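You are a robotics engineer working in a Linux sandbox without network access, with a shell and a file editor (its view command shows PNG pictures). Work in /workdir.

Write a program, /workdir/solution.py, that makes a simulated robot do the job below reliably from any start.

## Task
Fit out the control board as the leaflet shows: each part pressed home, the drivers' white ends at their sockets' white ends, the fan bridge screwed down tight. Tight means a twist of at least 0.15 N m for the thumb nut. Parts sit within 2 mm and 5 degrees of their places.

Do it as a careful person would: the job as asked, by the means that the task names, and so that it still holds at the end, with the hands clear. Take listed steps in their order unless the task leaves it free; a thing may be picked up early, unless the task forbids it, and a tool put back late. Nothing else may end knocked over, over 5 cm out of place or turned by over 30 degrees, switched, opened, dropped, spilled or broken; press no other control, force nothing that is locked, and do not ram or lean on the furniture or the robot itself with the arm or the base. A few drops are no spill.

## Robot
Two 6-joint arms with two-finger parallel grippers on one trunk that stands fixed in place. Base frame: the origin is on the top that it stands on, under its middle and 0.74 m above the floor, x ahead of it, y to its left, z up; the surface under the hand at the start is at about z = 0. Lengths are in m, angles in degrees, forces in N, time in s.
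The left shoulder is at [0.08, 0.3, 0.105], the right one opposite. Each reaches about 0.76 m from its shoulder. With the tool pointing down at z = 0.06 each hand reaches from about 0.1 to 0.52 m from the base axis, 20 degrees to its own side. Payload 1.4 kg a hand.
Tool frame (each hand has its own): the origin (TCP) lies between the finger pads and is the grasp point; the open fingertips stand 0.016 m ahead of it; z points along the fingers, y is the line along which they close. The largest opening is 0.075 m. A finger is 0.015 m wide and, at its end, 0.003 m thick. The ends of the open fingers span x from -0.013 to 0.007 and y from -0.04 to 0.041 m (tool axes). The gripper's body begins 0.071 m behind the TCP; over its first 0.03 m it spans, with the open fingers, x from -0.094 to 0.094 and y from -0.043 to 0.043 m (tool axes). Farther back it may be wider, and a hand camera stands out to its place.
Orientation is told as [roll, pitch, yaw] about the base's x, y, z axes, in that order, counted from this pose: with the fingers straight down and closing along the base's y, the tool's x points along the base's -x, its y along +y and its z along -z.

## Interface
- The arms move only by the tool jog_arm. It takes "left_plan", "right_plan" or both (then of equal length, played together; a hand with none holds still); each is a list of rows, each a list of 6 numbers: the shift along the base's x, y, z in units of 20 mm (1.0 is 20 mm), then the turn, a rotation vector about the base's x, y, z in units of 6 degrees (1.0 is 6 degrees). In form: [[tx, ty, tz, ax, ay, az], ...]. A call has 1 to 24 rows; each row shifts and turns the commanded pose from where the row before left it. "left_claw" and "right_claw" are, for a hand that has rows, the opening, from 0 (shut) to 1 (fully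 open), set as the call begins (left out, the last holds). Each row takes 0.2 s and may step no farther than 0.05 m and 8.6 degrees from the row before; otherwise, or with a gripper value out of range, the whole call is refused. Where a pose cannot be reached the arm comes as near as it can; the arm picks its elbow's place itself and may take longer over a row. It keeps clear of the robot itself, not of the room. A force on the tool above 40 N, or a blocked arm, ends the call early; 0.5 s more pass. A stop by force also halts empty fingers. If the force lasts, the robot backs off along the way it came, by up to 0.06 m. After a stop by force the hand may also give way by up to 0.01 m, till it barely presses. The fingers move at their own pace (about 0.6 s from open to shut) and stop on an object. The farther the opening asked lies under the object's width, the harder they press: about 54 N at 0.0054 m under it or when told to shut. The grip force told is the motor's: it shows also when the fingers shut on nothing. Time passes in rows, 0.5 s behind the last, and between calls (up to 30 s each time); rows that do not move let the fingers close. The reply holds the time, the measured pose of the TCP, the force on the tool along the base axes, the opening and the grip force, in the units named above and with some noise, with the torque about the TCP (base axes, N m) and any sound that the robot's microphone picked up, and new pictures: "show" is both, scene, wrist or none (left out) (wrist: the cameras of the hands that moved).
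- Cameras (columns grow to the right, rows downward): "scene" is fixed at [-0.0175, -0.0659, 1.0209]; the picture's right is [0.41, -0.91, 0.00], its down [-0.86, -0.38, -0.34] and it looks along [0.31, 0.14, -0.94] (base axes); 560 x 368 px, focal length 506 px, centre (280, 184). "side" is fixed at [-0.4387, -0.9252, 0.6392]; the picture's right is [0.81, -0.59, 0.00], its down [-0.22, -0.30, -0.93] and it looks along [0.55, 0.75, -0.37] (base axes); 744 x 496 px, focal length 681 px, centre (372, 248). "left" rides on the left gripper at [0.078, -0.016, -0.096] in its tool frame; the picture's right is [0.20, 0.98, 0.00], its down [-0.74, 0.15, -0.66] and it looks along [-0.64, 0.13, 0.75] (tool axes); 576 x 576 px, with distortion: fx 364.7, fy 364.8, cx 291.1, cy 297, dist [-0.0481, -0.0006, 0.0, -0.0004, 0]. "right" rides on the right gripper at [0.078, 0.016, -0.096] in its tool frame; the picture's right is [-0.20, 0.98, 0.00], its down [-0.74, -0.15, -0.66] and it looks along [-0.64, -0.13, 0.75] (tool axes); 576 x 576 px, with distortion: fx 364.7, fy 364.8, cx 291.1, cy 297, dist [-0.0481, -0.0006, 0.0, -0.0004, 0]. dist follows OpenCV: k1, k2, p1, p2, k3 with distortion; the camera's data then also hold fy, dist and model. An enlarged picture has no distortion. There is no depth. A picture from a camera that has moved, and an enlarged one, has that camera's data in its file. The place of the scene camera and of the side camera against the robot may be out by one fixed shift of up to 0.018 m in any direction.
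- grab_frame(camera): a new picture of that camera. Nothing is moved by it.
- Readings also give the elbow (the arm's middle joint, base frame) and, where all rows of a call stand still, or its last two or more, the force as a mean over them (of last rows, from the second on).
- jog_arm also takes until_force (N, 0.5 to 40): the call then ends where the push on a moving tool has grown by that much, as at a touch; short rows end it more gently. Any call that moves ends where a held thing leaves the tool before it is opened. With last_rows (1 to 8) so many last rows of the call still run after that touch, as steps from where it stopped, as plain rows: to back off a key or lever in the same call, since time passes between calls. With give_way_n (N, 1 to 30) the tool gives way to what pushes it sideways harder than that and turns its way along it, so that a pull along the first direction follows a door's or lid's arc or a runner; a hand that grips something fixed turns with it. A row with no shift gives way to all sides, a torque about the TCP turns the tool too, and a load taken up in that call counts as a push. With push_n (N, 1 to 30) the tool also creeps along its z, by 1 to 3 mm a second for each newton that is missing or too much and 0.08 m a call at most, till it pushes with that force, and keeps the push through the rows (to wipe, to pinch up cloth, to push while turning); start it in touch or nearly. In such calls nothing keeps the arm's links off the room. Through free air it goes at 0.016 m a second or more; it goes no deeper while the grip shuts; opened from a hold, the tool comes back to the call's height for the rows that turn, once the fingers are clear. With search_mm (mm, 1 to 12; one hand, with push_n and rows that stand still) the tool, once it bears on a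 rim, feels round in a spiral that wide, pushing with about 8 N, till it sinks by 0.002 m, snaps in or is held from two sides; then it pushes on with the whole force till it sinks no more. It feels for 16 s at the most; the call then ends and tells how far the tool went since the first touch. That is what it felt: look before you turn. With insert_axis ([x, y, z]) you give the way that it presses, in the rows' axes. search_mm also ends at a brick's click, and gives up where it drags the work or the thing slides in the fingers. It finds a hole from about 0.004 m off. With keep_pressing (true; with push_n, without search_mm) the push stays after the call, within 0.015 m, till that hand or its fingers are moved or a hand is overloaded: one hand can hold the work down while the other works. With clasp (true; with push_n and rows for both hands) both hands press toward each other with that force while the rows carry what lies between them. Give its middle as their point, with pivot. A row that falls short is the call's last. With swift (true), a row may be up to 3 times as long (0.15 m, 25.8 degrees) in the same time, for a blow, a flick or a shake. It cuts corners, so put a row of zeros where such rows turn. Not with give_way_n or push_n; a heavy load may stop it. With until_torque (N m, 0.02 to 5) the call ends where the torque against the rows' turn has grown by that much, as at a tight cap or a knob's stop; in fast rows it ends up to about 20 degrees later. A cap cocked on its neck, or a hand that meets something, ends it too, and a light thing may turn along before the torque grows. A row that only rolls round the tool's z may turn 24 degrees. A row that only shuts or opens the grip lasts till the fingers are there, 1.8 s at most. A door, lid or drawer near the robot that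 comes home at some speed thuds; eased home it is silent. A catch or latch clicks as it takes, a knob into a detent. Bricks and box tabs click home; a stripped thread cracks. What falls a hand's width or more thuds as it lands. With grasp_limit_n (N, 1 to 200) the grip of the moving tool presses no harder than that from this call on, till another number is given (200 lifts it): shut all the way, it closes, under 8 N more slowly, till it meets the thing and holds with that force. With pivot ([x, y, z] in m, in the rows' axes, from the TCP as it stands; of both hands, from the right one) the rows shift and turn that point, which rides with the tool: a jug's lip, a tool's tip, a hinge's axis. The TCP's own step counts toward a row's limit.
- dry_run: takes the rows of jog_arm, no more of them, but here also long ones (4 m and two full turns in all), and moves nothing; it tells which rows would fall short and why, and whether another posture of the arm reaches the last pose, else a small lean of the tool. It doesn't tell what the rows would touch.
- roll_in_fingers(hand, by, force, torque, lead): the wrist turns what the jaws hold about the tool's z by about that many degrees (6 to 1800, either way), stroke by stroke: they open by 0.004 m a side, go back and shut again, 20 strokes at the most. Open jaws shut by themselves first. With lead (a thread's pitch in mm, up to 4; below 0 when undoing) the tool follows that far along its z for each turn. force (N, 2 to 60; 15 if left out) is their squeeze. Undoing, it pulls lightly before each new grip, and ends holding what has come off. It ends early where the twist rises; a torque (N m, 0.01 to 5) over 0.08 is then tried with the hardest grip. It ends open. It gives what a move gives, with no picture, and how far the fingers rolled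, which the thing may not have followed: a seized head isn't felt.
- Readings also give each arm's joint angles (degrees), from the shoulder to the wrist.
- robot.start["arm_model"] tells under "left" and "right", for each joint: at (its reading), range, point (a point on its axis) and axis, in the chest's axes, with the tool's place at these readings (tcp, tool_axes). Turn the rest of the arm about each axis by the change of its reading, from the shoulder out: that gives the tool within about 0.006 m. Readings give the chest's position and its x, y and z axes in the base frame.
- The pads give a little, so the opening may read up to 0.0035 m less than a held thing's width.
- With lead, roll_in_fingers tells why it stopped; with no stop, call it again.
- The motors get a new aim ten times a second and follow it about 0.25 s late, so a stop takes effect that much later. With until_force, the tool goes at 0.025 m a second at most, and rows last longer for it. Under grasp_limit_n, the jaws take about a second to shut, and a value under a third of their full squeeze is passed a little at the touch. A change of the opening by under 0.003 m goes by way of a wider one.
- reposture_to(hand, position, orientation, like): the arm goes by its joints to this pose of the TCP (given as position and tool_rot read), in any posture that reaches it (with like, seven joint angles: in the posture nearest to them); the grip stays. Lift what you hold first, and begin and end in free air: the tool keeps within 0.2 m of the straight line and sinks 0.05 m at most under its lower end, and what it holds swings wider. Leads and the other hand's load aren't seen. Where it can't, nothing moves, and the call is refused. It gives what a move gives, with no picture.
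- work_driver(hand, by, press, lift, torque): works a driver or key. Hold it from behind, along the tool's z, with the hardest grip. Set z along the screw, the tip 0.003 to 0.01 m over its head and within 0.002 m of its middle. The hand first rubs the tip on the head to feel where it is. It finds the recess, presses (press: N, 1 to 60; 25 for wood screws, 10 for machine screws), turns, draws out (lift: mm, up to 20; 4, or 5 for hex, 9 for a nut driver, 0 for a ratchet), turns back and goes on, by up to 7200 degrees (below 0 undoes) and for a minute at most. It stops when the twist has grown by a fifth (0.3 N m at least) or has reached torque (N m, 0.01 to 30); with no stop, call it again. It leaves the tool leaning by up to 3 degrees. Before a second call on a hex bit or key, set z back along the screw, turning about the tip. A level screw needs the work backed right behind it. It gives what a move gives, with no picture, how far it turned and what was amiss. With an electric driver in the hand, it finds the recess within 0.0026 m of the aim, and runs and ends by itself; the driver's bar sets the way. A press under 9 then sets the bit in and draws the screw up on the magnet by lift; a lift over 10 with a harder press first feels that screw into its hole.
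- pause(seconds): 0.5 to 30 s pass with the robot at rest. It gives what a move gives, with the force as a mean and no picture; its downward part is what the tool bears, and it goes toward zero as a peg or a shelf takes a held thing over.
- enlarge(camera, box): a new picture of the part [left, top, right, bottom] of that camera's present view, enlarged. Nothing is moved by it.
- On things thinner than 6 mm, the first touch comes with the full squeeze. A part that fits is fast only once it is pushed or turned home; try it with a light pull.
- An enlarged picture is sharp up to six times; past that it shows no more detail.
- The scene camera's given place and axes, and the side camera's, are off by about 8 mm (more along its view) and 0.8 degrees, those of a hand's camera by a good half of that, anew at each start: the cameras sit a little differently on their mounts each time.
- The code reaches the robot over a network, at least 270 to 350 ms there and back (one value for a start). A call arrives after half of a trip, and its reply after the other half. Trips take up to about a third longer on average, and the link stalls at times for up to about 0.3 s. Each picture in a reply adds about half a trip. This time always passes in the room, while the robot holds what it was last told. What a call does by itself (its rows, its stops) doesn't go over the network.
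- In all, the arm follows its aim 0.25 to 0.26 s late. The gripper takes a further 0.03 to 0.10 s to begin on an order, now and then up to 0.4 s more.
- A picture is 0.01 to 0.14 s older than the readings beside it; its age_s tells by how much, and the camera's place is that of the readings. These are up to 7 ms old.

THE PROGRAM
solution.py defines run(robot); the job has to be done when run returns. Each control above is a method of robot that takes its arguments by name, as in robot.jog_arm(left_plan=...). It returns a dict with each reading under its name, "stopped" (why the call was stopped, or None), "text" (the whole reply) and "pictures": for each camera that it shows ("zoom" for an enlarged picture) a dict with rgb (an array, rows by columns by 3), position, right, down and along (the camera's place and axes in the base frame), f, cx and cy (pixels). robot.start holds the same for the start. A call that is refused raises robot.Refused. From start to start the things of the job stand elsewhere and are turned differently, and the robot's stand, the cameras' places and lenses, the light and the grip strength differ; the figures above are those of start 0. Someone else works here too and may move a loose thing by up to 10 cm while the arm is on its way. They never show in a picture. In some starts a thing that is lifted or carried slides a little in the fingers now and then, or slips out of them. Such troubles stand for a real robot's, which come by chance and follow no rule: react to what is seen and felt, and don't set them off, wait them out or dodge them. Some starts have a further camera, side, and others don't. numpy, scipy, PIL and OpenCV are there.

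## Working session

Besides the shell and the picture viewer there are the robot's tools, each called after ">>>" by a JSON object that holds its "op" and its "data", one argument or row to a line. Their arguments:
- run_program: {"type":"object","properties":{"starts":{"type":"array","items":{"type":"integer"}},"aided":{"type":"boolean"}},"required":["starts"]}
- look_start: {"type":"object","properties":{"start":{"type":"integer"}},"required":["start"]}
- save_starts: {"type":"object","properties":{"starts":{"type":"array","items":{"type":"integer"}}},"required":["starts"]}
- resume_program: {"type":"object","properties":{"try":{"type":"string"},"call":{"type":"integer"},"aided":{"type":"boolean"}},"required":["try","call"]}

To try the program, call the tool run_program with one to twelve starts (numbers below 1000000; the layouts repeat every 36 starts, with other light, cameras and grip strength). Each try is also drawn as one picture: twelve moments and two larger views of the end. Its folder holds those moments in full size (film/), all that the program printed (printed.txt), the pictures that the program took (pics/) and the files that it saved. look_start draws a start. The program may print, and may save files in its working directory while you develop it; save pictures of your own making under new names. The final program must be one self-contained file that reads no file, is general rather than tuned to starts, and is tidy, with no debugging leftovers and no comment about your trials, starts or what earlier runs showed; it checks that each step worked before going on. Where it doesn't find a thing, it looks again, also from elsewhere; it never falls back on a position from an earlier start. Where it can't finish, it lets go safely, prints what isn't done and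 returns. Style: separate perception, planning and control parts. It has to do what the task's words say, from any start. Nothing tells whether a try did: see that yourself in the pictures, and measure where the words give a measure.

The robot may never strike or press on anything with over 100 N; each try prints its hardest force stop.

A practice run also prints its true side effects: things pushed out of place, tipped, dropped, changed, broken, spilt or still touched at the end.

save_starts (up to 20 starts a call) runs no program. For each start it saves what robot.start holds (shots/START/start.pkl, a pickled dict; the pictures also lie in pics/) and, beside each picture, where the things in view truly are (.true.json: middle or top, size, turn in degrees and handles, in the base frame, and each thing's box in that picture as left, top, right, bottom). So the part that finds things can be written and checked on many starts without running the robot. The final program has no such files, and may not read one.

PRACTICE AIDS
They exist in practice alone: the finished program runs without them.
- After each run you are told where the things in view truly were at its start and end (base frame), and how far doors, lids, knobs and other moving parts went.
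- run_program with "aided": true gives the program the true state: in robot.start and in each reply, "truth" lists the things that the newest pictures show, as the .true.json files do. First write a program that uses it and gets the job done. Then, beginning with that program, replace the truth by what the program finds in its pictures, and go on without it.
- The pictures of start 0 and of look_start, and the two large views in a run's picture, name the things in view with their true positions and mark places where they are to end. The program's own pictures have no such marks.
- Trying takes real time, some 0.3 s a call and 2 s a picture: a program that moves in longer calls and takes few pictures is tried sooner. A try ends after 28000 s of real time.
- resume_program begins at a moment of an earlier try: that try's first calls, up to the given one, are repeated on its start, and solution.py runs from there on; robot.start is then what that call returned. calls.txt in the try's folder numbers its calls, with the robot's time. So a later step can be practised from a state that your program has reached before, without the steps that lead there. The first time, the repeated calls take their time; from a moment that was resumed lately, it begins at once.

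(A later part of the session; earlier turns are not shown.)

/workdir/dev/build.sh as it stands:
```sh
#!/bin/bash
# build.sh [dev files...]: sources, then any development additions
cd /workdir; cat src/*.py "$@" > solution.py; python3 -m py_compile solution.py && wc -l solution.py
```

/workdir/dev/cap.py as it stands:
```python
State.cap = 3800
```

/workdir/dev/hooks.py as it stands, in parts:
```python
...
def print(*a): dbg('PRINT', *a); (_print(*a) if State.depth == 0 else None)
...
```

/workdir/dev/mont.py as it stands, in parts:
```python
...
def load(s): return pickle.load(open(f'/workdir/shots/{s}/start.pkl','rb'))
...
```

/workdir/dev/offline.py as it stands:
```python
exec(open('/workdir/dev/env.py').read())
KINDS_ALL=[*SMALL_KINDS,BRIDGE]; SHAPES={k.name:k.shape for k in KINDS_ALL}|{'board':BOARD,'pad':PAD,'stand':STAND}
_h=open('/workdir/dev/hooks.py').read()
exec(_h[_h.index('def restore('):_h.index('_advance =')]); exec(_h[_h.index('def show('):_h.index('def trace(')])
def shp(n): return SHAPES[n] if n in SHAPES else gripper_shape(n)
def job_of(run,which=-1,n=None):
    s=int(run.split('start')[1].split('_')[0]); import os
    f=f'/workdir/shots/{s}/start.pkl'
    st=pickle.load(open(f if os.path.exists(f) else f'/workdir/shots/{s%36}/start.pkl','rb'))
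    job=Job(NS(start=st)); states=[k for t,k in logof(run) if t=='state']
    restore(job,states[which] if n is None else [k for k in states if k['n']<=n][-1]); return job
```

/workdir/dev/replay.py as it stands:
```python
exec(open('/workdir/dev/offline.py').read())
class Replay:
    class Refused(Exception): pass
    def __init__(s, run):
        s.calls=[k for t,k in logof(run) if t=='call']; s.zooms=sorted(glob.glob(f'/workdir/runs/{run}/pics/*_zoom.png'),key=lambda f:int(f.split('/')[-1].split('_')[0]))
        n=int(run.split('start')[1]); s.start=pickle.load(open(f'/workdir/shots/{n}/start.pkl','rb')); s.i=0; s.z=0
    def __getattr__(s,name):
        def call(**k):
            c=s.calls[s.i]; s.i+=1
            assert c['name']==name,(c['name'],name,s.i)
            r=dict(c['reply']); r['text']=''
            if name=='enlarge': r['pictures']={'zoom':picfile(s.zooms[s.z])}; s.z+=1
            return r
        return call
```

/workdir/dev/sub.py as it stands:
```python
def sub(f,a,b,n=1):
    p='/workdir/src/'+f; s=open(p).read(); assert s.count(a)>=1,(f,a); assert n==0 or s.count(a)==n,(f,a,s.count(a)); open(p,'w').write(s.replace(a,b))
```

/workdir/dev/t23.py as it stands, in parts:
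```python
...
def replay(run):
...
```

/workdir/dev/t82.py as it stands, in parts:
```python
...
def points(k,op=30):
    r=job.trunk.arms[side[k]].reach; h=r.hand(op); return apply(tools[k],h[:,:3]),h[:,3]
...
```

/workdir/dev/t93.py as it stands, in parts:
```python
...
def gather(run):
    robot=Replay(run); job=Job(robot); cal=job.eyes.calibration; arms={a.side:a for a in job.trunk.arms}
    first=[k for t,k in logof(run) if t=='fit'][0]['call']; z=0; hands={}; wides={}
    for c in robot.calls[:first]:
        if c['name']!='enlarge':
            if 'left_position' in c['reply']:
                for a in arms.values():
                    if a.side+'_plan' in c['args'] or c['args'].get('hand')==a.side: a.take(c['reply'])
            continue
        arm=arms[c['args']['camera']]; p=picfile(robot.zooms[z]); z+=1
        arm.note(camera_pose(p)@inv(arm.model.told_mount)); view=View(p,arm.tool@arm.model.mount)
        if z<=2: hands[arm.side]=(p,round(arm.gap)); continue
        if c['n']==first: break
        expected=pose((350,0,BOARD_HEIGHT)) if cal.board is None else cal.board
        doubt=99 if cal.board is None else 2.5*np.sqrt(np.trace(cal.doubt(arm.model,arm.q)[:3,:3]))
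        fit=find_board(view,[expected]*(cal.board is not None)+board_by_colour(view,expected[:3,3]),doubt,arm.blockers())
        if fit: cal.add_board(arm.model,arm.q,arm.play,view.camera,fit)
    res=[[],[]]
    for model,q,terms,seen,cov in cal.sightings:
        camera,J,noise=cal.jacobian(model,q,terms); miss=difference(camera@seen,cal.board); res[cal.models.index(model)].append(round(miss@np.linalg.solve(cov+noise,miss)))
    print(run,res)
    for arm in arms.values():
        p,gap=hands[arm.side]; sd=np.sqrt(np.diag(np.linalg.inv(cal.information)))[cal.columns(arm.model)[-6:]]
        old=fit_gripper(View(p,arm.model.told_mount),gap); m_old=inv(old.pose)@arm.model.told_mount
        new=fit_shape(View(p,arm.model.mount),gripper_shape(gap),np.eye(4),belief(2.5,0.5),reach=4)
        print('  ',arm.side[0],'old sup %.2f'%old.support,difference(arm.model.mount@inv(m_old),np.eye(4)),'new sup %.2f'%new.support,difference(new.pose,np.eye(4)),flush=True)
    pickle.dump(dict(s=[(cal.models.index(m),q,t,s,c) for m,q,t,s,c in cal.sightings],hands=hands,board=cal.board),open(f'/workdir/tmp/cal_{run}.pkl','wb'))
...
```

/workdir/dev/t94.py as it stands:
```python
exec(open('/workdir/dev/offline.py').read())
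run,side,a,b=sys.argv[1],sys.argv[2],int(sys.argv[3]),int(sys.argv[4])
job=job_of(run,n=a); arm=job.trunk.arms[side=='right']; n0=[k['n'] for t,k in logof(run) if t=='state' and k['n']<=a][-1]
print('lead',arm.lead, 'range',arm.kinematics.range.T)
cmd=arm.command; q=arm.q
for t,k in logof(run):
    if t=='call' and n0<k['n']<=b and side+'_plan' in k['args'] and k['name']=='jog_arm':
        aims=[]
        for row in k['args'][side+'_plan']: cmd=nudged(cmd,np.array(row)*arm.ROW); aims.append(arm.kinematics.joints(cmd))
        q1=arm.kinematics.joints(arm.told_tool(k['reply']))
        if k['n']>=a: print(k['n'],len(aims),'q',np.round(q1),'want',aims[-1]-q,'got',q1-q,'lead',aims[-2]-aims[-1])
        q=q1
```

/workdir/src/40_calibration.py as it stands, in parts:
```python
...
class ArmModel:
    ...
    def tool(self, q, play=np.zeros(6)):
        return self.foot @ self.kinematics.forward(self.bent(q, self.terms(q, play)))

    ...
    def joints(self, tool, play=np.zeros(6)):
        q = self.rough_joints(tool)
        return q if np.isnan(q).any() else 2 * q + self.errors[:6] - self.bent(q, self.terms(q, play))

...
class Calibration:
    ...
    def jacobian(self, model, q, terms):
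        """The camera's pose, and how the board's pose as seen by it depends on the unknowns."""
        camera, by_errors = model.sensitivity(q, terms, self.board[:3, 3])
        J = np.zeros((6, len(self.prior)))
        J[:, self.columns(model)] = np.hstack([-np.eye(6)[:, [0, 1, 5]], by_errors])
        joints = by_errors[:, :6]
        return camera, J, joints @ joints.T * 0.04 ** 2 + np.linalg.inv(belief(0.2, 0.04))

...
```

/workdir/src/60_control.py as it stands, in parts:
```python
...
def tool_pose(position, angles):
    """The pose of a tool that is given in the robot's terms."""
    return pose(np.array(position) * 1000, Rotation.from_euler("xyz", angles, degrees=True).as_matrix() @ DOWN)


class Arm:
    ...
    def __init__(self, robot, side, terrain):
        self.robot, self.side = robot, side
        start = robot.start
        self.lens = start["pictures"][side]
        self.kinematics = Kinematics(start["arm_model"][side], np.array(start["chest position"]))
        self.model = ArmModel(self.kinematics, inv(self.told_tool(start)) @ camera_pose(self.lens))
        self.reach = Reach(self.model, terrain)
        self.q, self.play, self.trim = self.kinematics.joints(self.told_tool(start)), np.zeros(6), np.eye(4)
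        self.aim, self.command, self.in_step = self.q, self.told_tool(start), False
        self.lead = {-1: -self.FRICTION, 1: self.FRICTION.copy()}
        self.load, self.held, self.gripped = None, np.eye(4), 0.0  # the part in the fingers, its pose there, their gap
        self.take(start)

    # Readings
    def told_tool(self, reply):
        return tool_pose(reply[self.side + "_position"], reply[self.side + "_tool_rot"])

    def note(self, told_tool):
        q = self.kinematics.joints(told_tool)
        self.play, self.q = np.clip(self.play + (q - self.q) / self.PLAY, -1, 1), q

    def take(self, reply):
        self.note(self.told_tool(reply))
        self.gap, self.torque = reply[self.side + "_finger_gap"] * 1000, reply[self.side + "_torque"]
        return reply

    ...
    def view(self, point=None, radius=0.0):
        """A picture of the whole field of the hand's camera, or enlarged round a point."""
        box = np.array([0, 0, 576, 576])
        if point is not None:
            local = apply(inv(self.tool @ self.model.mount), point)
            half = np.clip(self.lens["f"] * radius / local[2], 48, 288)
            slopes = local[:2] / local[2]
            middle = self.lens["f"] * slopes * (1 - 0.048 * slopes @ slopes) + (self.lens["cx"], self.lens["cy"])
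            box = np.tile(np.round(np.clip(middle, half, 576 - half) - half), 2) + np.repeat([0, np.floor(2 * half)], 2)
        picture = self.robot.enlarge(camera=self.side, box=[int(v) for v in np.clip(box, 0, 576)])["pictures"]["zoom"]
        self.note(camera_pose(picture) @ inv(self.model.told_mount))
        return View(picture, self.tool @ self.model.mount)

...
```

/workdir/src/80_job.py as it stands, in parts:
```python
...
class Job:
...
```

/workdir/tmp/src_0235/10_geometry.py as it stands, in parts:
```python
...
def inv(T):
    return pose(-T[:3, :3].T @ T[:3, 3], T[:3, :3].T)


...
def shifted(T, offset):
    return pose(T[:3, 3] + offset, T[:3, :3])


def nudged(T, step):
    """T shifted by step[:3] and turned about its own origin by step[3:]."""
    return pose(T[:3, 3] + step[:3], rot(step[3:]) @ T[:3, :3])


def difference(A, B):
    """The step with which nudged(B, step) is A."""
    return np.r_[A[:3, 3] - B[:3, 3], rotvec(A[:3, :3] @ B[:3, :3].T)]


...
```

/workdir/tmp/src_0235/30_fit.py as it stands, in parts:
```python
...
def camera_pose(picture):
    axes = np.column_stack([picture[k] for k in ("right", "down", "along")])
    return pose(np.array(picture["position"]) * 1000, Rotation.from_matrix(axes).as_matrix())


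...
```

```bash
cd /workdir; cat > dev/t97.py <<'E'
exec(open('/workdir/dev/replay.py').read())
def data(run):
    robot=Replay(run); job=Job(robot); arms={a.side:a for a in job.trunk.arms}; z=0; last=robot.start; D={'left':[],'right':[]}
    for c in robot.calls:
        if c['name']!='enlarge':
            if 'left_position' in c['reply']: last=c['reply']; fresh=True
            continue
        if z>=len(robot.zooms): break
        arm=arms[c['args']['camera']]; p=json.load(open(robot.zooms[z][:-4]+'.json')); z+=1
        for k in('position','right','down','along'): p[k]=np.array(p[k])
        D[arm.side].append((arm.told_tool(last),camera_pose(p),c['n']))
    return robot,arms,D
def solve(rows):
    A=np.vstack([np.c_[np.eye(3),T[:3,:3]] for T,C,n in rows]); y=np.concatenate([C[:3,3]-T[:3,3] for T,C,n in rows])
    x=np.linalg.lstsq(A,y,rcond=None)[0]; return x,(y-A@x).reshape(-1,3)
if __name__=='__main__':
  for run in sys.argv[1:]:
    robot,arms,D=data(run)
    for s in D:
        x,r=solve(D[s]); x9,_=solve(D[s][:10]); print(run,s[0],len(r),'b',x[:3],'m',x[3:],'told',arms[s].model.told_mount[:3,3],'rms',r.std(0),'b9',x9[:3])
  print([k for k in [c for c in robot.calls if c['name']=='enlarge'][0]['reply']])
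  st=robot.start; print(st['chest position']); 
  for s in D: print(s,st['arm_model'][s]['point'][0],st['arm_model'][s]['tcp'],st[s+'_position'])
E
python dev/t97.py 025_start65 025_start41 025_start140 025_start67 021_start83 021_start93 021_start104 021_start77 024_start29 024_start5
```

```text
025_start65 l 54 b [-0.22  0.06  0.16] m [ 78.34 -16.2  -96.28] told [ 78.94 -16.31 -96.39] rms [0.22 0.25 0.16] b9 [-0.21  0.07  0.02]
025_start65 r 158 b [-0.08  0.89  0.04] m [ 78.24  16.25 -96.5 ] told [ 78.27  17.21 -96.44] rms [0.23 0.22 0.21] b9 [-0.02  0.95 -0.19]
025_start41 l 324 b [-0.09 -0.24 -0.02] m [ 78.25 -16.23 -96.44] told [ 78.43 -16.31 -96.55] rms [0.2  0.22 0.22] b9 [-0.06 -0.25  0.11]
025_start41 r 64 b [-0.9   0.48  0.13] m [ 78.22  16.2  -96.41] told [ 78.84  16.77 -96.69] rms [0.24 0.25 0.22] b9 [-0.9   0.48  0.15]
025_start140 l 75 b [-0.13 -0.11  0.03] m [ 78.3  -16.18 -96.35] told [ 78.4  -16.17 -96.57] rms [0.21 0.18 0.16] b9 [-0.15 -0.01  0.01]
025_start140 r 109 b [-0.35  0.65  0.05] m [ 78.24  16.25 -96.46] told [ 78.78  16.74 -96.49] rms [0.19 0.2  0.2 ] b9 [-0.23  0.72  0.05]
025_start67 l 80 b [-0.15 -0.12 -0.02] m [ 78.29 -16.3  -96.43] told [ 78.39 -16.36 -96.08] rms [0.26 0.22 0.74] b9 [-0.13 -0.16 -0.  ]
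025_start67 r 103 b [-0.7   0.76  0.14] m [ 78.19  16.21 -96.37] told [ 78.82  17.01 -96.19] rms [0.22 0.25 0.22] b9 [-0.78  0.7   0.16]
021_start83 l 104 b [ 0.2   0.12 -0.11] m [ 78.23 -16.18 -96.51] told [ 77.95 -16.17 -96.61] rms [0.22 0.17 0.18] b9 [ 0.2   0.09 -0.19]
021_start83 r 161 b [ 0.63 -0.76  0.08] m [ 78.27  16.24 -96.47] told [ 77.72  15.34 -96.52] rms [0.2  0.26 0.16] b9 [ 0.7  -0.67 -0.14]
021_start93 l 152 b [-0.15  0.13 -0.01] m [ 78.23 -16.22 -96.45] told [ 78.2  -15.94 -96.25] rms [0.2  0.21 0.16] b9 [-0.16  0.07 -0.1 ]
021_start93 r 135 b [0.61 0.5  0.08] m [ 78.23  16.23 -96.43] told [ 77.57  16.87 -96.42] rms [0.22 0.21 0.24] b9 [0.61 0.5  0.11]
021_start104 l 38 b [-0.4  -0.11  0.15] m [ 78.1  -16.22 -96.28] told [ 78.87 -16.37 -96.53] rms [0.17 0.25 0.19] b9 [-0.45 -0.16  0.02]
021_start104 r 82 b [-0.2   1.05  0.12] m [ 78.16  16.25 -96.45] told [ 78.25  17.34 -96.06] rms [0.24 0.2  0.21] b9 [-0.15  1.16 -0.08]
021_start77 l 79 b [ 0.06 -0.29  0.06] m [ 78.23 -16.22 -96.35] told [ 78.01 -16.64 -96.55] rms [0.2  0.2  0.16] b9 [ 0.04 -0.29  0.06]
021_start77 r 94 b [-1.05 -0.03  0.13] m [ 78.22  16.22 -96.41] told [ 79.14  16.17 -96.59] rms [0.26 0.29 0.23] b9 [-0.97  0.06 -0.42]
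024_start29 l 38 b [0.28 0.02 0.1 ] m [ 78.26 -16.28 -96.24] told [ 77.93 -16.2  -96.11] rms [0.21 0.19 0.18] b9 [0.25 0.01 0.15]
024_start29 r 44 b [-0.11 -0.92  0.24] m [ 78.29  16.26 -96.37] told [ 78.6   15.38 -96.45] rms [0.25 0.15 0.27] b9 [-0.27 -1.02  0.35]
024_start5 l 51 b [ 0.02  0.28 -0.03] m [ 78.22 -16.24 -96.54] told [ 78.21 -16.04 -96.26] rms [0.28 0.24 0.18] b9 [ 0.17  0.46 -0.08]
024_start5 r 34 b [ 0.97 -0.16  0.25] m [ 78.17  16.2  -96.26] told [ 77.04  15.98 -96.52] rms [0.17 0.19 0.14] b9 [ 1.03 -0.09 -0.03]
['stopped', '0.93 times; it has an f, cx and cy of its own']
[0.0001, -0.0002, 0.1049]
left [0.06, 0.3, -0.0409] [0.3969, 0.2952, 0.0164] [0.3969, 0.2952, 0.1215]
right [0.06, -0.3, -0.0409] [0.3974, -0.2953, 0.0195] [0.3974, -0.2952, 0.1246]
```

```bash
cd /workdir; cat > dev/t98.py <<'E'
__name__='x'
exec(open('/workdir/dev/t97.py').read())
for run in sys.argv[1:]:
    robot,arms,D=data(run)
    for side,arm in arms.items():
        K=arm.kinematics; x,_=solve(D[side]); b=x[:3]
        off=K.tool[:3,3]-K.points[5]; off-=K.axes[5]*(off@K.axes[5])
        cmd=None; q=None; A=[]; y=[]
        for c in robot.calls:
            if c['name']=='reposture_to' and c['args']['hand']==side: cmd=tool_pose(c['args']['position'],c['args']['orientation']); q=K.joints(arm.told_tool(c['reply']))
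            elif c['name']=='jog_arm' and side+'_plan' in c['args'] and cmd is not None:
                aims=[]
                for row in c['args'][side+'_plan']: cmd=nudged(cmd,np.array(row)*arm.ROW); aims.append(K.joints(cmd))
                q1=K.joints(arm.told_tool(c['reply']))
                if c['reply']['stopped']: cmd=None; continue
                if len(aims)>=3 and np.linalg.norm(c['reply'][side+'_contact_force'])<5:
                    lead=aims[-2]-aims[-1]; Ji=np.linalg.inv(K.jacobian(q1,cmd[:3,3]))
                    if abs(q1[0]-q[0])>0.3 and abs(lead[0])>0.2 and abs(aims[-2][0]-q1[0])<1.5: A.append([np.sign(lead[0]),*Ji[0,:2]]); y.append(aims[-2][0]-q1[0])
                q=q1
        s=np.linalg.lstsq(np.array(A),np.array(y),rcond=None)[0]
        print(run,side[0],'b',b,'axis-tcp',-off,'n',len(y),'friction, command-reading',s,'rms %.2f'%np.std(y-np.array(A)@s))
E
python dev/t98.py 025_start65 025_start41 025_start140 025_start67 021_start83 021_start93 021_start104 021_start77
```

```text
025_start65 l b [-0.22  0.06  0.16] axis-tcp [43.97 -0.06 -0.85] n 42 friction, command-reading [0.49 0.39 0.08] rms 0.15
025_start65 r b [-0.08  0.89  0.04] axis-tcp [43.94  0.04 -0.66] n 106 friction, command-reading [0.42 0.23 0.3 ] rms 0.14
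025_start41 l b [-0.09 -0.24 -0.02] axis-tcp [44.07  0.03 -0.25] n 180 friction, command-reading [ 0.5   0.1  -0.12] rms 0.19
025_start41 r b [-0.9   0.48  0.13] axis-tcp [44.01 -0.26 -0.64] n 52 friction, command-reading [ 0.36 -0.7  -0.07] rms 0.21
025_start140 l b [-0.13 -0.11  0.03] axis-tcp [43.93  0.06 -0.33] n 65 friction, command-reading [ 0.42 -0.06  0.11] rms 0.13
025_start140 r b [-0.35  0.65  0.05] axis-tcp [44.   -0.05 -0.64] n 86 friction, command-reading [ 0.43 -0.07  0.04] rms 0.15
025_start67 l b [-0.15 -0.12 -0.02] axis-tcp [44.    0.16 -0.2 ] n 79 friction, command-reading [ 0.4  -0.31  0.27] rms 0.12
025_start67 r b [-0.7   0.76  0.14] axis-tcp [44.01  0.03 -0.6 ] n 80 friction, command-reading [ 0.45 -0.05  0.2 ] rms 0.12
021_start83 l b [ 0.2   0.12 -0.11] axis-tcp [43.99  0.01 -0.37] n 103 friction, command-reading [ 0.4  -0.12 -0.12] rms 0.15
021_start83 r b [ 0.63 -0.76  0.08] axis-tcp [43.97  0.13 -0.85] n 124 friction, command-reading [0.43 0.13 0.1 ] rms 0.12
021_start93 l b [-0.15  0.13 -0.01] axis-tcp [44.01  0.12 -0.3 ] n 121 friction, command-reading [ 0.42  0.14 -0.05] rms 0.16
021_start93 r b [0.61 0.5  0.08] axis-tcp [43.92 -0.03 -0.8 ] n 115 friction, command-reading [ 0.42 -0.18  0.35] rms 0.15
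021_start104 l b [-0.4  -0.11  0.15] axis-tcp [43.97  0.03 -0.35] n 24 friction, command-reading [ 0.45 -0.03  0.14] rms 0.10
021_start104 r b [-0.2   1.05  0.12] axis-tcp [44.05 -0.12 -0.66] n 54 friction, command-reading [ 0.42  0.09 -0.02] rms 0.08
021_start77 l b [ 0.06 -0.29  0.06] axis-tcp [44.03 -0.01 -0.26] n 54 friction, command-reading [ 0.42  0.05 -0.05] rms 0.21
021_start77 r b [-1.05 -0.03  0.13] axis-tcp [43.97 -0.24 -0.65] n 74 friction, command-reading [ 0.43  0.35 -0.12] rms 0.22
```

```bash
cd /workdir; python - <<'E'
exec(open('/workdir/dev/sub.py').read())
sub('60_control.py', '''        self.load, self.held, self.gripped = None, np.eye(4), 0.0  # the part in the fingers, its pose there, their gap
''', '''        self.load, self.held, self.gripped = None, np.eye(4), 0.0  # the part in the fingers, its pose there, their gap
        self.shifts = 0.02 * np.eye(6, 7)  # normal equations for the shifts between the camera's told place and the readings
''')
sub('60_control.py', '''    def note(self, told_tool):''', '''    def pictured_tool(self, picture):
        """The tool's reading when a picture was taken. The camera's told place is off by fixed shifts, which are learned."""
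        tool = camera_pose(picture) @ inv(self.model.told_mount)
        terms, miss = np.c_[np.eye(3), tool[:3, :3]], tool[:3, 3] - self.reading[:3, 3]
        if np.linalg.norm(miss) < 4:
            self.shifts += terms.T @ np.c_[terms, miss]
        return shifted(tool, -terms @ np.linalg.solve(self.shifts[:, :6], self.shifts[:, 6]))

    def note(self, told_tool):''')
sub('60_control.py', '''        self.note(self.told_tool(reply))
''', '''        self.reading = self.told_tool(reply)
        self.note(self.reading)
''')
sub('60_control.py', '''        self.note(camera_pose(picture) @ inv(self.model.told_mount))
''', '''        self.note(self.pictured_tool(picture))
''')
E
cat > dev/t99.py <<'E'
exec(open('/workdir/dev/replay.py').read())
for run in sys.argv[1:]:
    robot=Replay(run); job=Job(robot); arms={a.side:a for a in job.trunk.arms}; z=0; D={'left':[],'right':[]}
    for c in robot.calls:
        if c['name']!='enlarge':
            for a in arms.values():
                if c['name']!='dry_run' and (a.side+'_plan' in c['args'] or c['args'].get('hand')==a.side): a.take(c['reply'])
            continue
        if z>=len(robot.zooms): break
        arm=arms[c['args']['camera']]; p=json.load(open(robot.zooms[z][:-4]+'.json')); z+=1
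        for k in('position','right','down','along'): p[k]=np.array(p[k])
        D[arm.side].append(difference(arm.pictured_tool(p),arm.reading))
    for s in D:
        d=np.array(D[s]); print(run,s[0],len(d),'mean',d.mean(0),'sd',d.std(0),np.linalg.solve(arms[s].shifts[:,:6],arms[s].shifts[:,6]))
E
python dev/t99.py 025_start65 025_start41 025_start67 021_start77; sed -i 's/arm.note(camera_pose(p)@inv(arm.model.told_mount))/arm.note(arm.pictured_tool(p))/; /old=fit_gripper/d; s/.old sup %.2f.%old.support,difference(arm.model.mount@inv(m_old),np.eye(4)),//' dev/t93.py; (OMP_NUM_THREADS=1 timeout 250 python dev/t93.py 025_start41 025_start65 025_start140  > tmp/a.txt 2>&1 &  OMP_NUM_THREADS=1 timeout 250 python dev/t93.py 021_start83 021_start93 021_start104 > tmp/b.txt 2>&1; wait); cat tmp/a.txt tmp/b.txt
```

```text
025_start65 l 54 mean [-0.01 -0.04 -0.01 -0.    0.02 -0.02] sd [0.2  0.25 0.16 0.06 0.06 0.06] [-0.25  0.03  0.15 -0.69  0.1   0.04]
025_start65 r 158 mean [ 0.01 -0.04  0.01 -0.02  0.05  0.06] sd [0.25 0.24 0.21 0.04 0.04 0.04] [-0.16  0.89  0.   -0.02 -0.89 -0.05]
025_start41 l 324 mean [-0.02 -0.01 -0.    0.01  0.01  0.04] sd [0.21 0.22 0.24 0.06 0.07 0.06] [-0.15 -0.17 -0.03 -0.24  0.01  0.1 ]
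025_start41 r 64 mean [-0.04 -0.01  0.01  0.06  0.02  0.03] sd [0.24 0.25 0.24 0.08 0.06 0.05] [-0.99  0.58  0.14 -0.74 -0.66  0.19]
025_start67 l 80 mean [-0.03  0.   -0.08  0.03  0.01  0.03] sd [0.32 0.28 0.93 0.1  0.1  0.04] [-0.11 -0.1   0.04 -0.06  0.11 -0.32]
025_start67 r 103 mean [-0.   -0.02  0.04  0.01 -0.01  0.01] sd [0.25 0.27 0.2  0.04 0.06 0.05] [-0.68  0.79  0.14 -0.6  -0.84 -0.16]
021_start77 l 79 mean [ 0.03  0.01 -0.03 -0.02 -0.02 -0.04] sd [0.16 0.18 0.15 0.04 0.04 0.04] [ 0.03 -0.34  0.05  0.15  0.41  0.15]
021_start77 r 94 mean [-0.01  0.02 -0.01 -0.03 -0.03  0.01] sd [0.25 0.32 0.22 0.07 0.06 0.05] [-1.06 -0.09  0.16 -1.    0.14  0.15]
025_start41 [[5, 5, 2, 2, 2, 0, 1, 2, 5], [2, 3, 2, 3, 1, 1, 3, 1, 2]]
   l new sup 0.56 [-0.13  0.29 -0.47 -0.   -0.18  0.37]
   r new sup 0.63 [ 0.2  -0.02  0.07  0.   -0.24 -0.1 ]
025_start65 [[1, 5, 1, 4, 6, 2, 4, 2, 12], [5, 1, 1, 4, 16, 3, 9, 2, 9]]
   l new sup 0.63 [ 0.16 -0.01 -0.78 -0.35 -0.23 -0.06]
   r new sup 0.63 [ 0.24  0.11 -0.78  0.31 -0.2   0.21]
025_start140 [[2, 3, 2, 1, 1, 5, 2, 0, 4], [3, 2, 2, 2, 5, 1, 4, 1, 1]]
   l new sup 0.53 [ 0.04  0.43 -0.83 -0.18 -0.1   0.44]
   r new sup 0.67 [ 0.12  0.12 -0.59  0.39 -0.15  0.31]
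021_start83 [[3, 2, 3, 2, 1, 6, 3, 2, 2], [5, 4, 3, 1, 0, 1, 2, 2, 9]]
   l new sup 0.56 [ 0.15  0.46 -0.6  -0.07 -0.21  0.46]
   r new sup 0.61 [-0.09  0.02 -0.56  0.36 -0.28  0.29]
021_start93 [[5, 10, 7, 4, 2, 8, 21, 29, 6], [6, 5, 0, 1, 3, 2, 6, 3, 6]]
   l new sup 0.69 [ 0.08  0.37 -0.04 -0.46 -0.11  0.1 ]
   r new sup 0.57 [-0.16  0.05  0.04  0.37 -0.28  0.25]
021_start104 [[6, 4, 2, 0, 3, 4, 1, 0, 1], [4, 2, 4, 2, 1, 5, 3, 3, 4]]
   l new sup 0.54 [-0.3   0.47  0.55 -0.44 -0.3   0.39]
   r new sup 0.59 [-0.26  0.02  0.06  0.16 -0.19 -0.04]
```

```bash
cd /workdir; echo "State.cap = 2900" > dev/cap.py; dev/build.sh dev/hooks.py dev/cap.py; cp -r src tmp/src_0455; python - <<'E'
for s in (113,96,99,90): print(s,s%36)
E
```

```text
2851 solution.py
113 5
96 24
99 27
90 18
```

>>> {"op": "run_program", "data": {
  "starts": [113,96,99,90]
}}

```text
start 113: the program ran to its end; ended at 2294 s after 1832 calls; force stops 0; side effects: none; picture: runs/028_start113/film.png
truly, at the start (base frame, m): fan bridge middle [0.555, 0.233, 0.008], turned -173.0 degrees; stepper driver middle [0.348, 0.198, 0.012], turned 162.0 degrees; stepper driver middle [0.218, 0.098, 0.012], turned 9.0 degrees; stepper driver middle [0.301, 0.276, 0.008], turned -134.0 degrees; stepper driver middle [0.331, 0.131, 0.012], turned 13.0 degrees; terminal plug middle [0.13, -0.317, 0.012], turned 84.0 degrees; terminal plug middle [0.392, -0.335, 0.012], turned 12.0 degrees; blade fuse middle [0.414, -0.161, 0.002], turned -78.0 degrees; blade fuse middle [0.246, 0.075, 0.002], turned 51.0 degrees; plug-in relay middle [0.442, -0.049, 0.017], turned 116.0 degrees; thumb nut middle [0.186, 0.06, 0.011], turned 34.0 degrees; thumb nut middle [0.207, -0.096, 0.011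], turned -27.0 degrees; parts stand middle [0.29, -0.23, 0.008], turned -90.0 degrees; magnifying glass middle [0.57, 0.33, 0.009], turned 176.0 degrees; turntable platter middle [0.408, 0.465, 0.018], turned 20.0 degrees; planet gear middle [0.258, 0.401, 0.007], turned -24.0 degrees
truly, at the end (base frame, m): fan bridge middle [0.555, 0.233, 0.008], turned -173.0 degrees; stepper driver middle [0.377, 0.03, 0.029], turned -91.0 degrees; stepper driver middle [0.377, 0.0, 0.029], turned -90.0 degrees; stepper driver middle [0.377, -0.03, 0.029], turned -91.0 degrees; stepper driver middle [0.377, -0.06, 0.029], turned -89.0 degrees; terminal plug middle [0.13, -0.317, 0.012], turned 84.0 degrees; terminal plug middle [0.319, 0.053, 0.029], turned -90.0 degrees; blade fuse middle [0.319, -0.012, 0.028], turned 90.0 degrees; blade fuse middle [0.319, -0.045, 0.028], turned 90.0 degrees; plug-in relay middle [0.319, -0.081, 0.035], turned -89.0 degrees; thumb nut middle [0.186, 0.06, 0.011], turned 34.0 degrees; thumb nut middle [0.207, -0.096, 0.011], turned -27.0 degrees; scrap tray middle [0.275, -0.42, 0.014], turned -90.0 degrees; planet gear middle [0.258, 0.401, 0.007], turned -24.0 degrees; planet gear middle [0.276, 0.476, 0.007], turned -46.0 degrees; new hotend middle [0.268, -0.527, 0.011], turned -96.0 degrees
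Not done: HEAD plug, fan bridge, left nut, right nut

start 96: the program ran to its end; ended at 1809 s after 768 calls; force stops 0; side effects: none; picture: runs/028_start96/film.png
truly, at the start (base frame, m): fan bridge middle [0.344, 0.236, 0.008], turned -95.0 degrees; stepper driver middle [0.237, 0.189, 0.017], turned 15.0 degrees; stepper driver middle [0.168, 0.16, 0.017], turned 179.0 degrees; stepper driver middle [0.139, 0.239, 0.012], turned -106.0 degrees; stepper driver middle [0.289, 0.025, 0.018], turned -4.0 degrees; terminal plug middle [0.241, -0.107, 0.012], turned 99.0 degrees; terminal plug middle [0.375, -0.154, 0.012], turned -106.0 degrees; blade fuse middle [0.185, 0.062, 0.002], turned 93.0 degrees; blade fuse middle [0.165, -0.029, 0.002], turned 104.0 degrees; plug-in relay middle [0.412, -0.288, 0.017], turned -152.0 degrees; thumb nut middle [0.425, -0.158, 0.011], turned 90.0 degrees; thumb nut middle [0.186, -0.074, 0.011], turned 98.0 degrees; parts stand middle [0.29, -0.23, 0.008], turned -90.0 degrees; magnifying glass middle [0.57, 0.33, 0.009], turned 176.0 degrees; turntable platter middle [0.408, 0.465, 0.018], turned 20.0 degrees; planet gear middle [0.258, 0.401, 0.007], turned -24.0 degrees
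truly, at the end (base frame, m): fan bridge middle [0.376, -0.015, 0.054], turned -90.0 degrees; stepper driver middle [0.377, 0.03, 0.029], turned -90.0 degrees; stepper driver middle [0.377, 0.0, 0.029], turned -91.0 degrees; stepper driver middle [0.377, -0.03, 0.029], turned -90.0 degrees; stepper driver middle [0.377, -0.06, 0.03], turned -90.0 degrees; terminal plug middle [0.319, 0.053, 0.029], turned -90.0 degrees; terminal plug middle [0.319, 0.021, 0.029], turned -90.0 degrees; blade fuse middle [0.319, -0.012, 0.029], turned 90.0 degrees; blade fuse middle [0.319, -0.045, 0.029], turned 90.0 degrees; plug-in relay middle [0.319, -0.081, 0.035], turned -91.0 degrees; thumb nut middle [0.377, 0.061, 0.063], turned -80.0 degrees; thumb nut middle [0.377, -0.091, 0.063], turned 82.0 degrees; scrap tray middle [0.275, -0.42, 0.014], turned -90.0 degrees; planet gear middle [0.258, 0.401, 0.007], turned -24.0 degrees; planet gear middle [0.276, 0.476, 0.007], turned -46.0 degrees; new hotend middle [0.268, -0.527, 0.011], turned -96.0 degrees
The board is fitted out.

start 99: the program ran to its end; ended at 2560 s after 1194 calls; force stops 0; side effects: none; picture: runs/028_start99/film.png
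truly, at the start (base frame, m): fan bridge middle [0.445, 0.169, 0.008], turned 100.0 degrees; stepper driver middle [0.224, 0.119, 0.012], turned -18.0 degrees; stepper driver middle [0.21, -0.014, 0.012], turned 13.0 degrees; stepper driver middle [0.218, 0.102, 0.012], turned 69.0 degrees; stepper driver middle [0.308, 0.137, 0.012], turned 179.0 degrees; terminal plug middle [0.386, -0.289, 0.012], turned -50.0 degrees; terminal plug middle [0.179, -0.106, 0.012], turned 159.0 degrees; blade fuse middle [0.472, 0.044, 0.002], turned -102.0 degrees; blade fuse middle [0.452, -0.086, 0.002], turned 32.0 degrees; plug-in relay middle [0.227, 0.039, 0.017], turned 128.0 degrees; thumb nut middle [0.462, -0.006, 0.011], turned 129.0 degrees; thumb nut middle [0.44, -0.195, 0.011], turned 140.0 degrees; parts stand middle [0.29, -0.23, 0.008], turned -90.0 degrees; antistatic pad middle [0.277, 0.214, 0.003], turned -92.0 degrees; magnifying glass middle [0.57, 0.33, 0.009], turned 176.0 degrees; turntable platter middle [0.408, 0.465, 0.018], turned 20.0 degrees
truly, at the end (base frame, m): fan bridge middle [0.376, -0.015, 0.054], turned 90.0 degrees; stepper driver middle [0.377, -0.03, 0.029], turned -90.0 degrees; stepper driver middle [0.377, 0.03, 0.029], turned -91.0 degrees; stepper driver middle [0.377, 0.0, 0.029], turned -89.0 degrees; stepper driver middle [0.377, -0.06, 0.029], turned -90.0 degrees; terminal plug middle [0.319, 0.021, 0.029], turned -91.0 degrees; terminal plug middle [0.319, 0.053, 0.029], turned -90.0 degrees; blade fuse middle [0.319, -0.012, 0.028], turned 90.0 degrees; blade fuse middle [0.319, -0.045, 0.028], turned 90.0 degrees; plug-in relay middle [0.319, -0.081, 0.035], turned -89.0 degrees; thumb nut middle [0.377, 0.061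, 0.063], turned 80.0 degrees; thumb nut middle [0.377, -0.091, 0.063], turned 51.0 degrees; scrap tray middle [0.275, -0.42, 0.014], turned -90.0 degrees; new hotend middle [0.268, -0.527, 0.011], turned -96.0 degrees; planet gear middle [0.258, 0.551, 0.007], turned -68.0 degrees; turntable platter middle [0.408, 0.465, 0.018], turned 20.0 degrees
The board is fitted out.

start 90: the program ran to its end; ended at 1864 s after 863 calls; force stops 0; side effects: none; picture: runs/028_start90/film.png
truly, at the start (base frame, m): fan bridge middle [0.384, 0.22, 0.008], turned -98.0 degrees; stepper driver middle [0.309, 0.255, 0.014], turned -119.0 degrees; stepper driver middle [0.177, 0.091, 0.012], turned 118.0 degrees; stepper driver middle [0.234, 0.175, 0.017], turned -58.0 degrees; stepper driver middle [0.348, 0.065, 0.018], turned 43.0 degrees; terminal plug middle [0.445, -0.041, 0.009], turned 174.0 degrees; terminal plug middle [0.291, -0.332, 0.012], turned 8.0 degrees; blade fuse middle [0.25, -0.101, 0.002], turned 96.0 degrees; blade fuse middle [0.522, -0.257, 0.002], turned 106.0 degrees; plug-in relay middle [0.45, -0.156, 0.017], turned 107.0 degrees; thumb nut middle [0.396, -0.147, 0.011], turned -106.0 degrees; thumb nut middle [0.228, -0.029, 0.011], turned -15.0 degrees; parts stand middle [0.29, -0.23, 0.008], turned -90.0 degrees; magnifying glass middle [0.57, 0.33, 0.009], turned 176.0 degrees; antistatic pad middle [0.248, 0.235, 0.003], turned -90.0 degrees; turntable platter middle [0.408, 0.465, 0.018], turned 20.0 degrees
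truly, at the end (base frame, m): fan bridge middle [0.377, -0.016, 0.054], turned 90.0 degrees; stepper driver middle [0.377, -0.03, 0.029], turned -90.0 degrees; stepper driver middle [0.377, 0.0, 0.029], turned -90.0 degrees; stepper driver middle [0.377, -0.06, 0.029], turned -90.0 degrees; terminal plug middle [0.319, 0.053, 0.029], turned -90.0 degrees; terminal plug middle [0.319, 0.021, 0.029], turned -90.0 degrees; blade fuse middle [0.319, -0.012, 0.028], turned 90.0 degrees; blade fuse middle [0.319, -0.045, 0.029], turned 90.0 degrees; plug-in relay middle [0.319, -0.081, 0.035], turned -90.0 degrees; thumb nut middle [0.377, -0.091, 0.063], turned -127.0 degrees; thumb nut middle [0.377, 0.061, 0.063], turned -45.0 degrees; scrap tray middle [0.275, -0.42, 0.014], turned -90.0 degrees; planet gear middle [0.258, 0.401, 0.007], turned -24.0 degrees; planet gear middle [0.276, 0.476, 0.007], turned -46.0 degrees; new hotend middle [0.268, -0.527, 0.011], turned -96.0 degrees; turntable platter middle [0.408, 0.465, 0.018], turned 20.0 degrees
The board is fitted out.
```

```bash
cd /workdir; for s in 113 96 99 90; do echo == $s; grep -n "PRINT\|END" runs/028_start$s/debug.txt | cut -c1-130 | awk 'NR<16 || /END/'; done; n=$(grep -n "fit HEAD plug" runs/028_start113/debug.txt | head -1 | cut -d: -f1); sed -n "$n,+22p" runs/028_start113/debug.txt | cut -c1-250
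```

```text
== 113
158: 237  526   PRINT driver FEED: the gold driver is no longer where it was; trying again
163: 242  541   PRINT driver FEED: the gold driver is not where it was; trying again
222: 323  683   PRINT driver FEED: the gold driver would not go in; trying again
282: 425  878   PRINT 15 A fuse: the blue fuse could not be lined up; trying again
336: 524 1056   PRINT 15 A fuse: the blue fuse could not be lined up; trying again
611: 812 1517   PRINT HEAD plug: there is no way to take the plug; trying again
704: 858 1550   PRINT HEAD plug: there is no way to take the plug; trying again
797: 904 1581   PRINT HEAD plug: there is no way to take the plug; trying again
890: 950 1616   PRINT HEAD plug: there is no way to take the plug; trying again
983: 996 1647   PRINT HEAD plug: there is no way to take the plug; trying again
1076:1042 1680   PRINT HEAD plug: there is no way to take the plug; trying again
1169:1088 1711   PRINT HEAD plug: there is no way to take the plug; trying again
1262:1134 1744   PRINT HEAD plug: there is no way to take the plug; trying again
1355:1180 1776   PRINT HEAD plug: there is no way to take the plug; trying again
1448:1226 1810   PRINT HEAD plug: there is no way to take the plug; trying again
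2672:1832 2294  END wall 2953 cpu 469
== 96
226: 329  726   PRINT 10 A fuse: the red fuse is not where it was; trying again
513: 768 1809  PRINT The board is fitted out.
514: 768 1809  END wall 2228 cpu 196
== 99
227: 369  804   PRINT 15 A fuse: the blue fuse could not be lined up; trying again
259: 444  945   PRINT 15 A fuse: the blue fuse could not be lined up; trying again
291: 519 1086   PRINT 15 A fuse: the blue fuse could not be lined up; trying again
506: 820 1656   PRINT fan bridge: the fan bridge is not where it was; trying again
638:1042 2171   PRINT left nut: the thumb nut did not get tight; trying again
729:1194 2560  PRINT The board is fitted out.
730:1194 2560  END wall 3093 cpu 246
== 90
396: 544 1086   PRINT fan bridge: the fan bridge is not where it was; trying again
573: 863 1864  PRINT The board is fitted out.
574: 863 1864  END wall 2350 cpu 217
 762 1495  > fit HEAD plug plug [317.3  19.7  25.6]
 762 1495   > advance plug@[ 127. -317.   12.] up[0. 0. 1.] [317.3  19.7  25.6]
 764 1500    identify #241 plug@[ 127. -318.   11.] up[ 0. -0.  1.] ev 142 lead 39 sup 0.84 low -0.1
 764 1500    plan plug@[ 127. -318.   11.] up[ 0. -0.  1.]  -> None  (cpu 10)
 766 1514     chart #242 [ 175. -299.  179.]
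 766 1514    look_round [ 127.27 -318.42   11.48] -> True  
 766 1514   advance -> False  
 766 1514   > advance plug@[ 127. -318.   11.] up[ 0. -0.  1.] [317.3  19.7  25.6]
 768 1517    identify #243 plug@[ 127. -319.   12.] up[-0. -0.  1.] ev 143 lead 45 sup 0.86 low 0.2
 768 1517    plan plug@[ 127. -319.   11.] up[-0. -0.  1.]  -> None  (cpu 9)
 768 1517    look_round [ 127.02 -318.68   11.48] -> False  
 768 1517    > room_for plug@[ 127. -319.   11.] up[-0. -0.  1.] [317.3  19.7  25.6] (thumb nut@[206. -98.  11.] up[ 0. -0.  1.] thumb nut@[185.  58.  11.] up[-0. -0.  1.] fan bridge@[553. 231.   8.] up[-0.  0.  1.])
 769 1517       [dry_run] right hand would fall short: row 1 (row 1: the arm would meet the robot's body; short by 0.019 m and 24.0 degrees; no clear posture reaches the last pose from here)
 769 1517      has_room  [ 127.2 -323.9   26.5] -> False [-64.   1. 144.  67.  79.  23.] 
 770 1517       [dry_run] right hand would fall short: row 1 (row 1: the arm would meet the robot's body; short by 0.019 m and 26.0 degrees; no clear posture reaches the last pose from here)
 770 1517      has_room  [ 127.2 -324.5   32.5] -> False [-64.   0. 143.  69.  79.  23.] 
 771 1517       [dry_run] right hand would fall short: row 1 (row 1: the arm would meet the robot's body; short by 0.02 m and 27.0 degrees; no clear posture reaches the last pose from here)
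 771 1517      has_room  [ 127.2 -325.1   32. ] -> False [-65.   6. 142.  69.  78.  21.] 
 772 1517       [dry_run] right hand would fall short: row 1 (row 1: the arm would meet the robot's body; short by 0.023 m and 29.0 degrees; no clear posture reaches the last pose from here)
 772 1517      has_room  [ 127.1 -323.1   26.8] -> False [-62.  -5. 146.  66.  80.  25.] 
 773 1517       [dry_run] right hand would fall short: row 1 (row 1: the arm would meet the robot's body; short by 0.019 m and 25.0 degrees; no clear posture reaches the last pose from here)
 773 1517      has_room  [ 127.2 -324.7   26. ] -> False [-65.   7. 143.  67.  78.  21.] 
 774 1517       [dry_run] right hand would fall short: row 1 (row 1: the arm would meet the robot's body; short by 0.022 m and 30.0 degrees; no clear posture reaches the last pose from here)
```

```bash
cd /workdir; sed -n 204,228p runs/028_start99/debug.txt | cut -c1-170 | grep -v measure_load; python dev/t94.py 028_start99 right 335 352 | cut -c1-200;  sed -n 264,283p runs/028_start113/debug.txt | cut -c1-170 | grep -v measure_load; python dev/t94.py 028_start113 right 395 412 | cut -c1-200
```

```text
 312  702    plan blue fuse@[466.  50.   2.] up[-0.  -1.   0.1]  -> Move(16.5 L w19+11 lean -37>50 final up[0. 0. 1.] org[-3.7  0.  21. ])  (cpu 4)
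 312  702    > pick blue fuse@[466.  50.   2.] up[-0.  -1.   0.1] Move(16.5 L w19+11 lean -37>50 final up[0. 0. 1.] org[-3.7  0.  21. ])
 314  711      refit #86 [-0.8 -0.3 -0.4  0.3 -0.1 -0.1] sup 0.90
 321  724      lower 12.15 -> None z 14.9 F[-4.1  3.3  2.2] gap 30.1 
 321  724     reach_round blue fuse@[466.  50.   2.] up[-0.  -1.   0.1] Move(16.5 L w19+11 lean -37>50 final up[0. 0. 1.] org[-3.7  0.  21. ]) -> left err [ 0.3  0.6 -1.8
 324  728    pick -> left F[-3.1  1.5 -0.9] gap 17.8 
 324  728    > insert left [313.9  -8.3  25.6]
 327  738      board #89 [-0.3 -0.7  0.2] sup 0.82 n 1544
 334  750      board #91 [ 0.7  0.3 -0.4] sup 0.80 n 1632
 340  759      board #93 [-0.2 -0.4 -0.1] sup 0.81 n 1698
 346  768      board #95 [ 0.3  0.7 -0.2] sup 0.80 n 1697
 352  777      board #97 [-0.2 -0.2 -0. ] sup 0.80 n 1718
 358  786      board #99 [-0.   0.  -0.3] sup 0.80 n 1666
 364  795      board #101 [ 0.5  0.8 -0.1] sup 0.80 n 1711
 369  804     SETBACK in line_up left [313.9  -8.3  25.6] : the blue fuse could not be lined up
 369  804   PRINT 15 A fuse: the blue fuse could not be lined up; trying again
 369  804   > recover 
lead {-1: array([-0.42, -1.1 , -0.62, -0.54, -0.48, -0.31]), 1: array([0.42, 0.62, 0.62, 0.44, 0.5 , 0.45])} range [[-148.  -88.    2.  -88.    2. -118.]
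 [ 173.  118.  175.   88.  178.  118.]]
 385  810    pick -> right F[-0.5 -0.1 -1.4] gap 17.9 
 385  810    > insert right [317.2 -13.3  25.6]
 388  820      board #123 [ 0.9 -0.7 -0.2] sup 0.84 n 1422
 395  832      board #125 [-0.1 -0.   0.2] sup 0.83 n 1467
 401  841      board #127 [ 0.1 -0.2  0.1] sup 0.83 n 1457
 407  850      board #129 [-0.4  0.2 -0.2] sup 0.83 n 1459
 413  859      board #131 [-0.1  0.1 -0.1] sup 0.83 n 1466
 415  861      board #133 [ 0.4 -0.2  0.1] sup 0.83 n 1449
 420  868      board #135 [ 0.6 -0.7 -0. ] sup 0.82 n 1470
 425  878     SETBACK in line_up right [317.2 -13.3  25.6] : the blue fuse could not be lined up
 425  878   PRINT 15 A fuse: the blue fuse could not be lined up; trying again
 425  878   > recover 
lead {-1: array([-0.42, -0.86, -0.71, -0.51, -0.45, -0.36]), 1: array([0.42, 0.81, 0.45, 0.37, 0.58, 0.36])} range [[-148.  -88.    2.  -88.    2. -118.]
 [ 173.  118.  175.   88.  178.  118.]]
396 4 q [  72.   14.  127.   23.  134. -110.] want [ 0.02  0.05 -0.12 -0.16  0.45 -0.5 ] got [ 0.09 -0.    0.09 -0.08  0.08 -0.36] lead [ 0.01  0.84 -0.    0.02  0.6  -0.34]
397 4 q [  72.   14.  127.   23.  134. -110.] want [ 0.02  0.04 -0.16 -0.15  0.49 -0.01] got [ 0.02  0.02 -0.02  0.03  0.01  0.03] lead [-0.01  0.01  0.   -0.02  0.6  -0.  ]
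398 4 q [  73.   14.  127.   22.  134. -110.] want [ 0.01  0.04 -0.16 -0.16  0.55 -0.02] got [ 0.03  0.01  0.03 -0.07  0.1  -0.  ] lead [-0.01  0.   -0.01  0.    0.6  -0.  ]
399 4 q [  73.   14.  127.   23.  134. -110.] want [ 0.01  0.16 -0.15 -0.16  0.55 -0.22] got [ 0.05  0.02 -0.14  0.28  0.03 -0.07] lead [-0.01  0.85  0.01 -0.03  0.6  -0.39]
400 4 q [  73.   14.  127.   22.  134. -109.] want [ 0.02  0.37 -0.17 -0.42  0.62  0.46] got [ 0.    0.13  0.07 -0.26  0.13  0.44] lead [ 0.01  0.86  0.   -0.52  0.61  0.43]
402 4 q [  73.   14.  127.   23.  134. -110.] want [-0.06  0.18 -0.17 -0.12  0.5  -0.45] got [ 0.17  0.11 -0.08  0.17  0.24 -0.23] lead [ 0.01  0.89 -0.01  0.02  0.6  -0.41]
403 4 q [  73.   14.  127.   23.  134. -110.] want [-0.22  0.09 -0.16 -0.17  0.25 -0.46] got [-0.15 -0.03  0.06 -0.06 -0.03 -0.33] lead [-0.44 -0.    0.01 -0.01 -0.   -0.47]
404 4 q [  73.   14.  127.   23.  134. -110.] want [-0.2   0.08 -0.15 -0.18  0.25 -0.28] got [-0.03  0.07 -0.04  0.01 -0.01 -0.34] lead [-0.43  0.   -0.    0.   -0.   -0.47]
405 4 q [  73.   14.  127.   23.  134. -110.] want [-0.21  0.08 -0.15 -0.16  0.25  0.17] got [-0.   -0.02  0.04 -0.1  -0.01  0.08] lead [-0.48  0.01 -0.01 -0.02 -0.    0.43]
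406 4 q [  73.   14.  127.   23.  134. -110.] want [-0.24  0.09 -0.17 -0.16  0.25  0.31] got [-0.03  0.02 -0.03  0.03  0.01  0.13] lead [-0.51 -0.02  0.02 -0.01 -0.    0.45]
408 4 q [  73.   14.  127.   23.  134. -110.] want [-0.16 -0.07 -0.13 -0.03  0.36  0.24] got [ 0.   -0.02 -0.03  0.06  0.02  0.22] lead [ 0.   -0.01 -0.01  0.02  0.59  0.52]
409 4 q [  72.   14.  127.   23.  134. -110.] want [-0.11  0.07 -0.14 -0.18  0.48  0.  ] got [-0.02  0.02  0.01 -0.04 -0.01 -0.02] lead [ 0.01  0.   -0.01  0.03  0.61  0.02]
410 4 q [  72.   14.  127.   23.  134. -110.] want [-0.09  0.09 -0.17 -0.15  0.45  0.2 ] got [-0.01 -0.09  0.04 -0.03 -0.11  0.15] lead [ 0.    0.01  0.01 -0.01  0.6   0.52]
411 4 q [  73.   14.  127.   22.  134. -110.] want [-0.1   0.09 -0.15 -0.17  0.5   0.02] got [ 0.05  0.04  0.02 -0.06  0.11  0.03] lead [ 0.01 -0.   -0.01  0.02  0.61  0.02]
412 4 q [  73.   14.  127.   23.  134. -109.] want [-0.09  0.08 -0.14 -0.18  0.47  0.33] got [ 0.11  0.02 -0.09  0.11 -0.08  0.31] lead [-0.02 -0.   -0.01  0.01  0.59  0.51]
```

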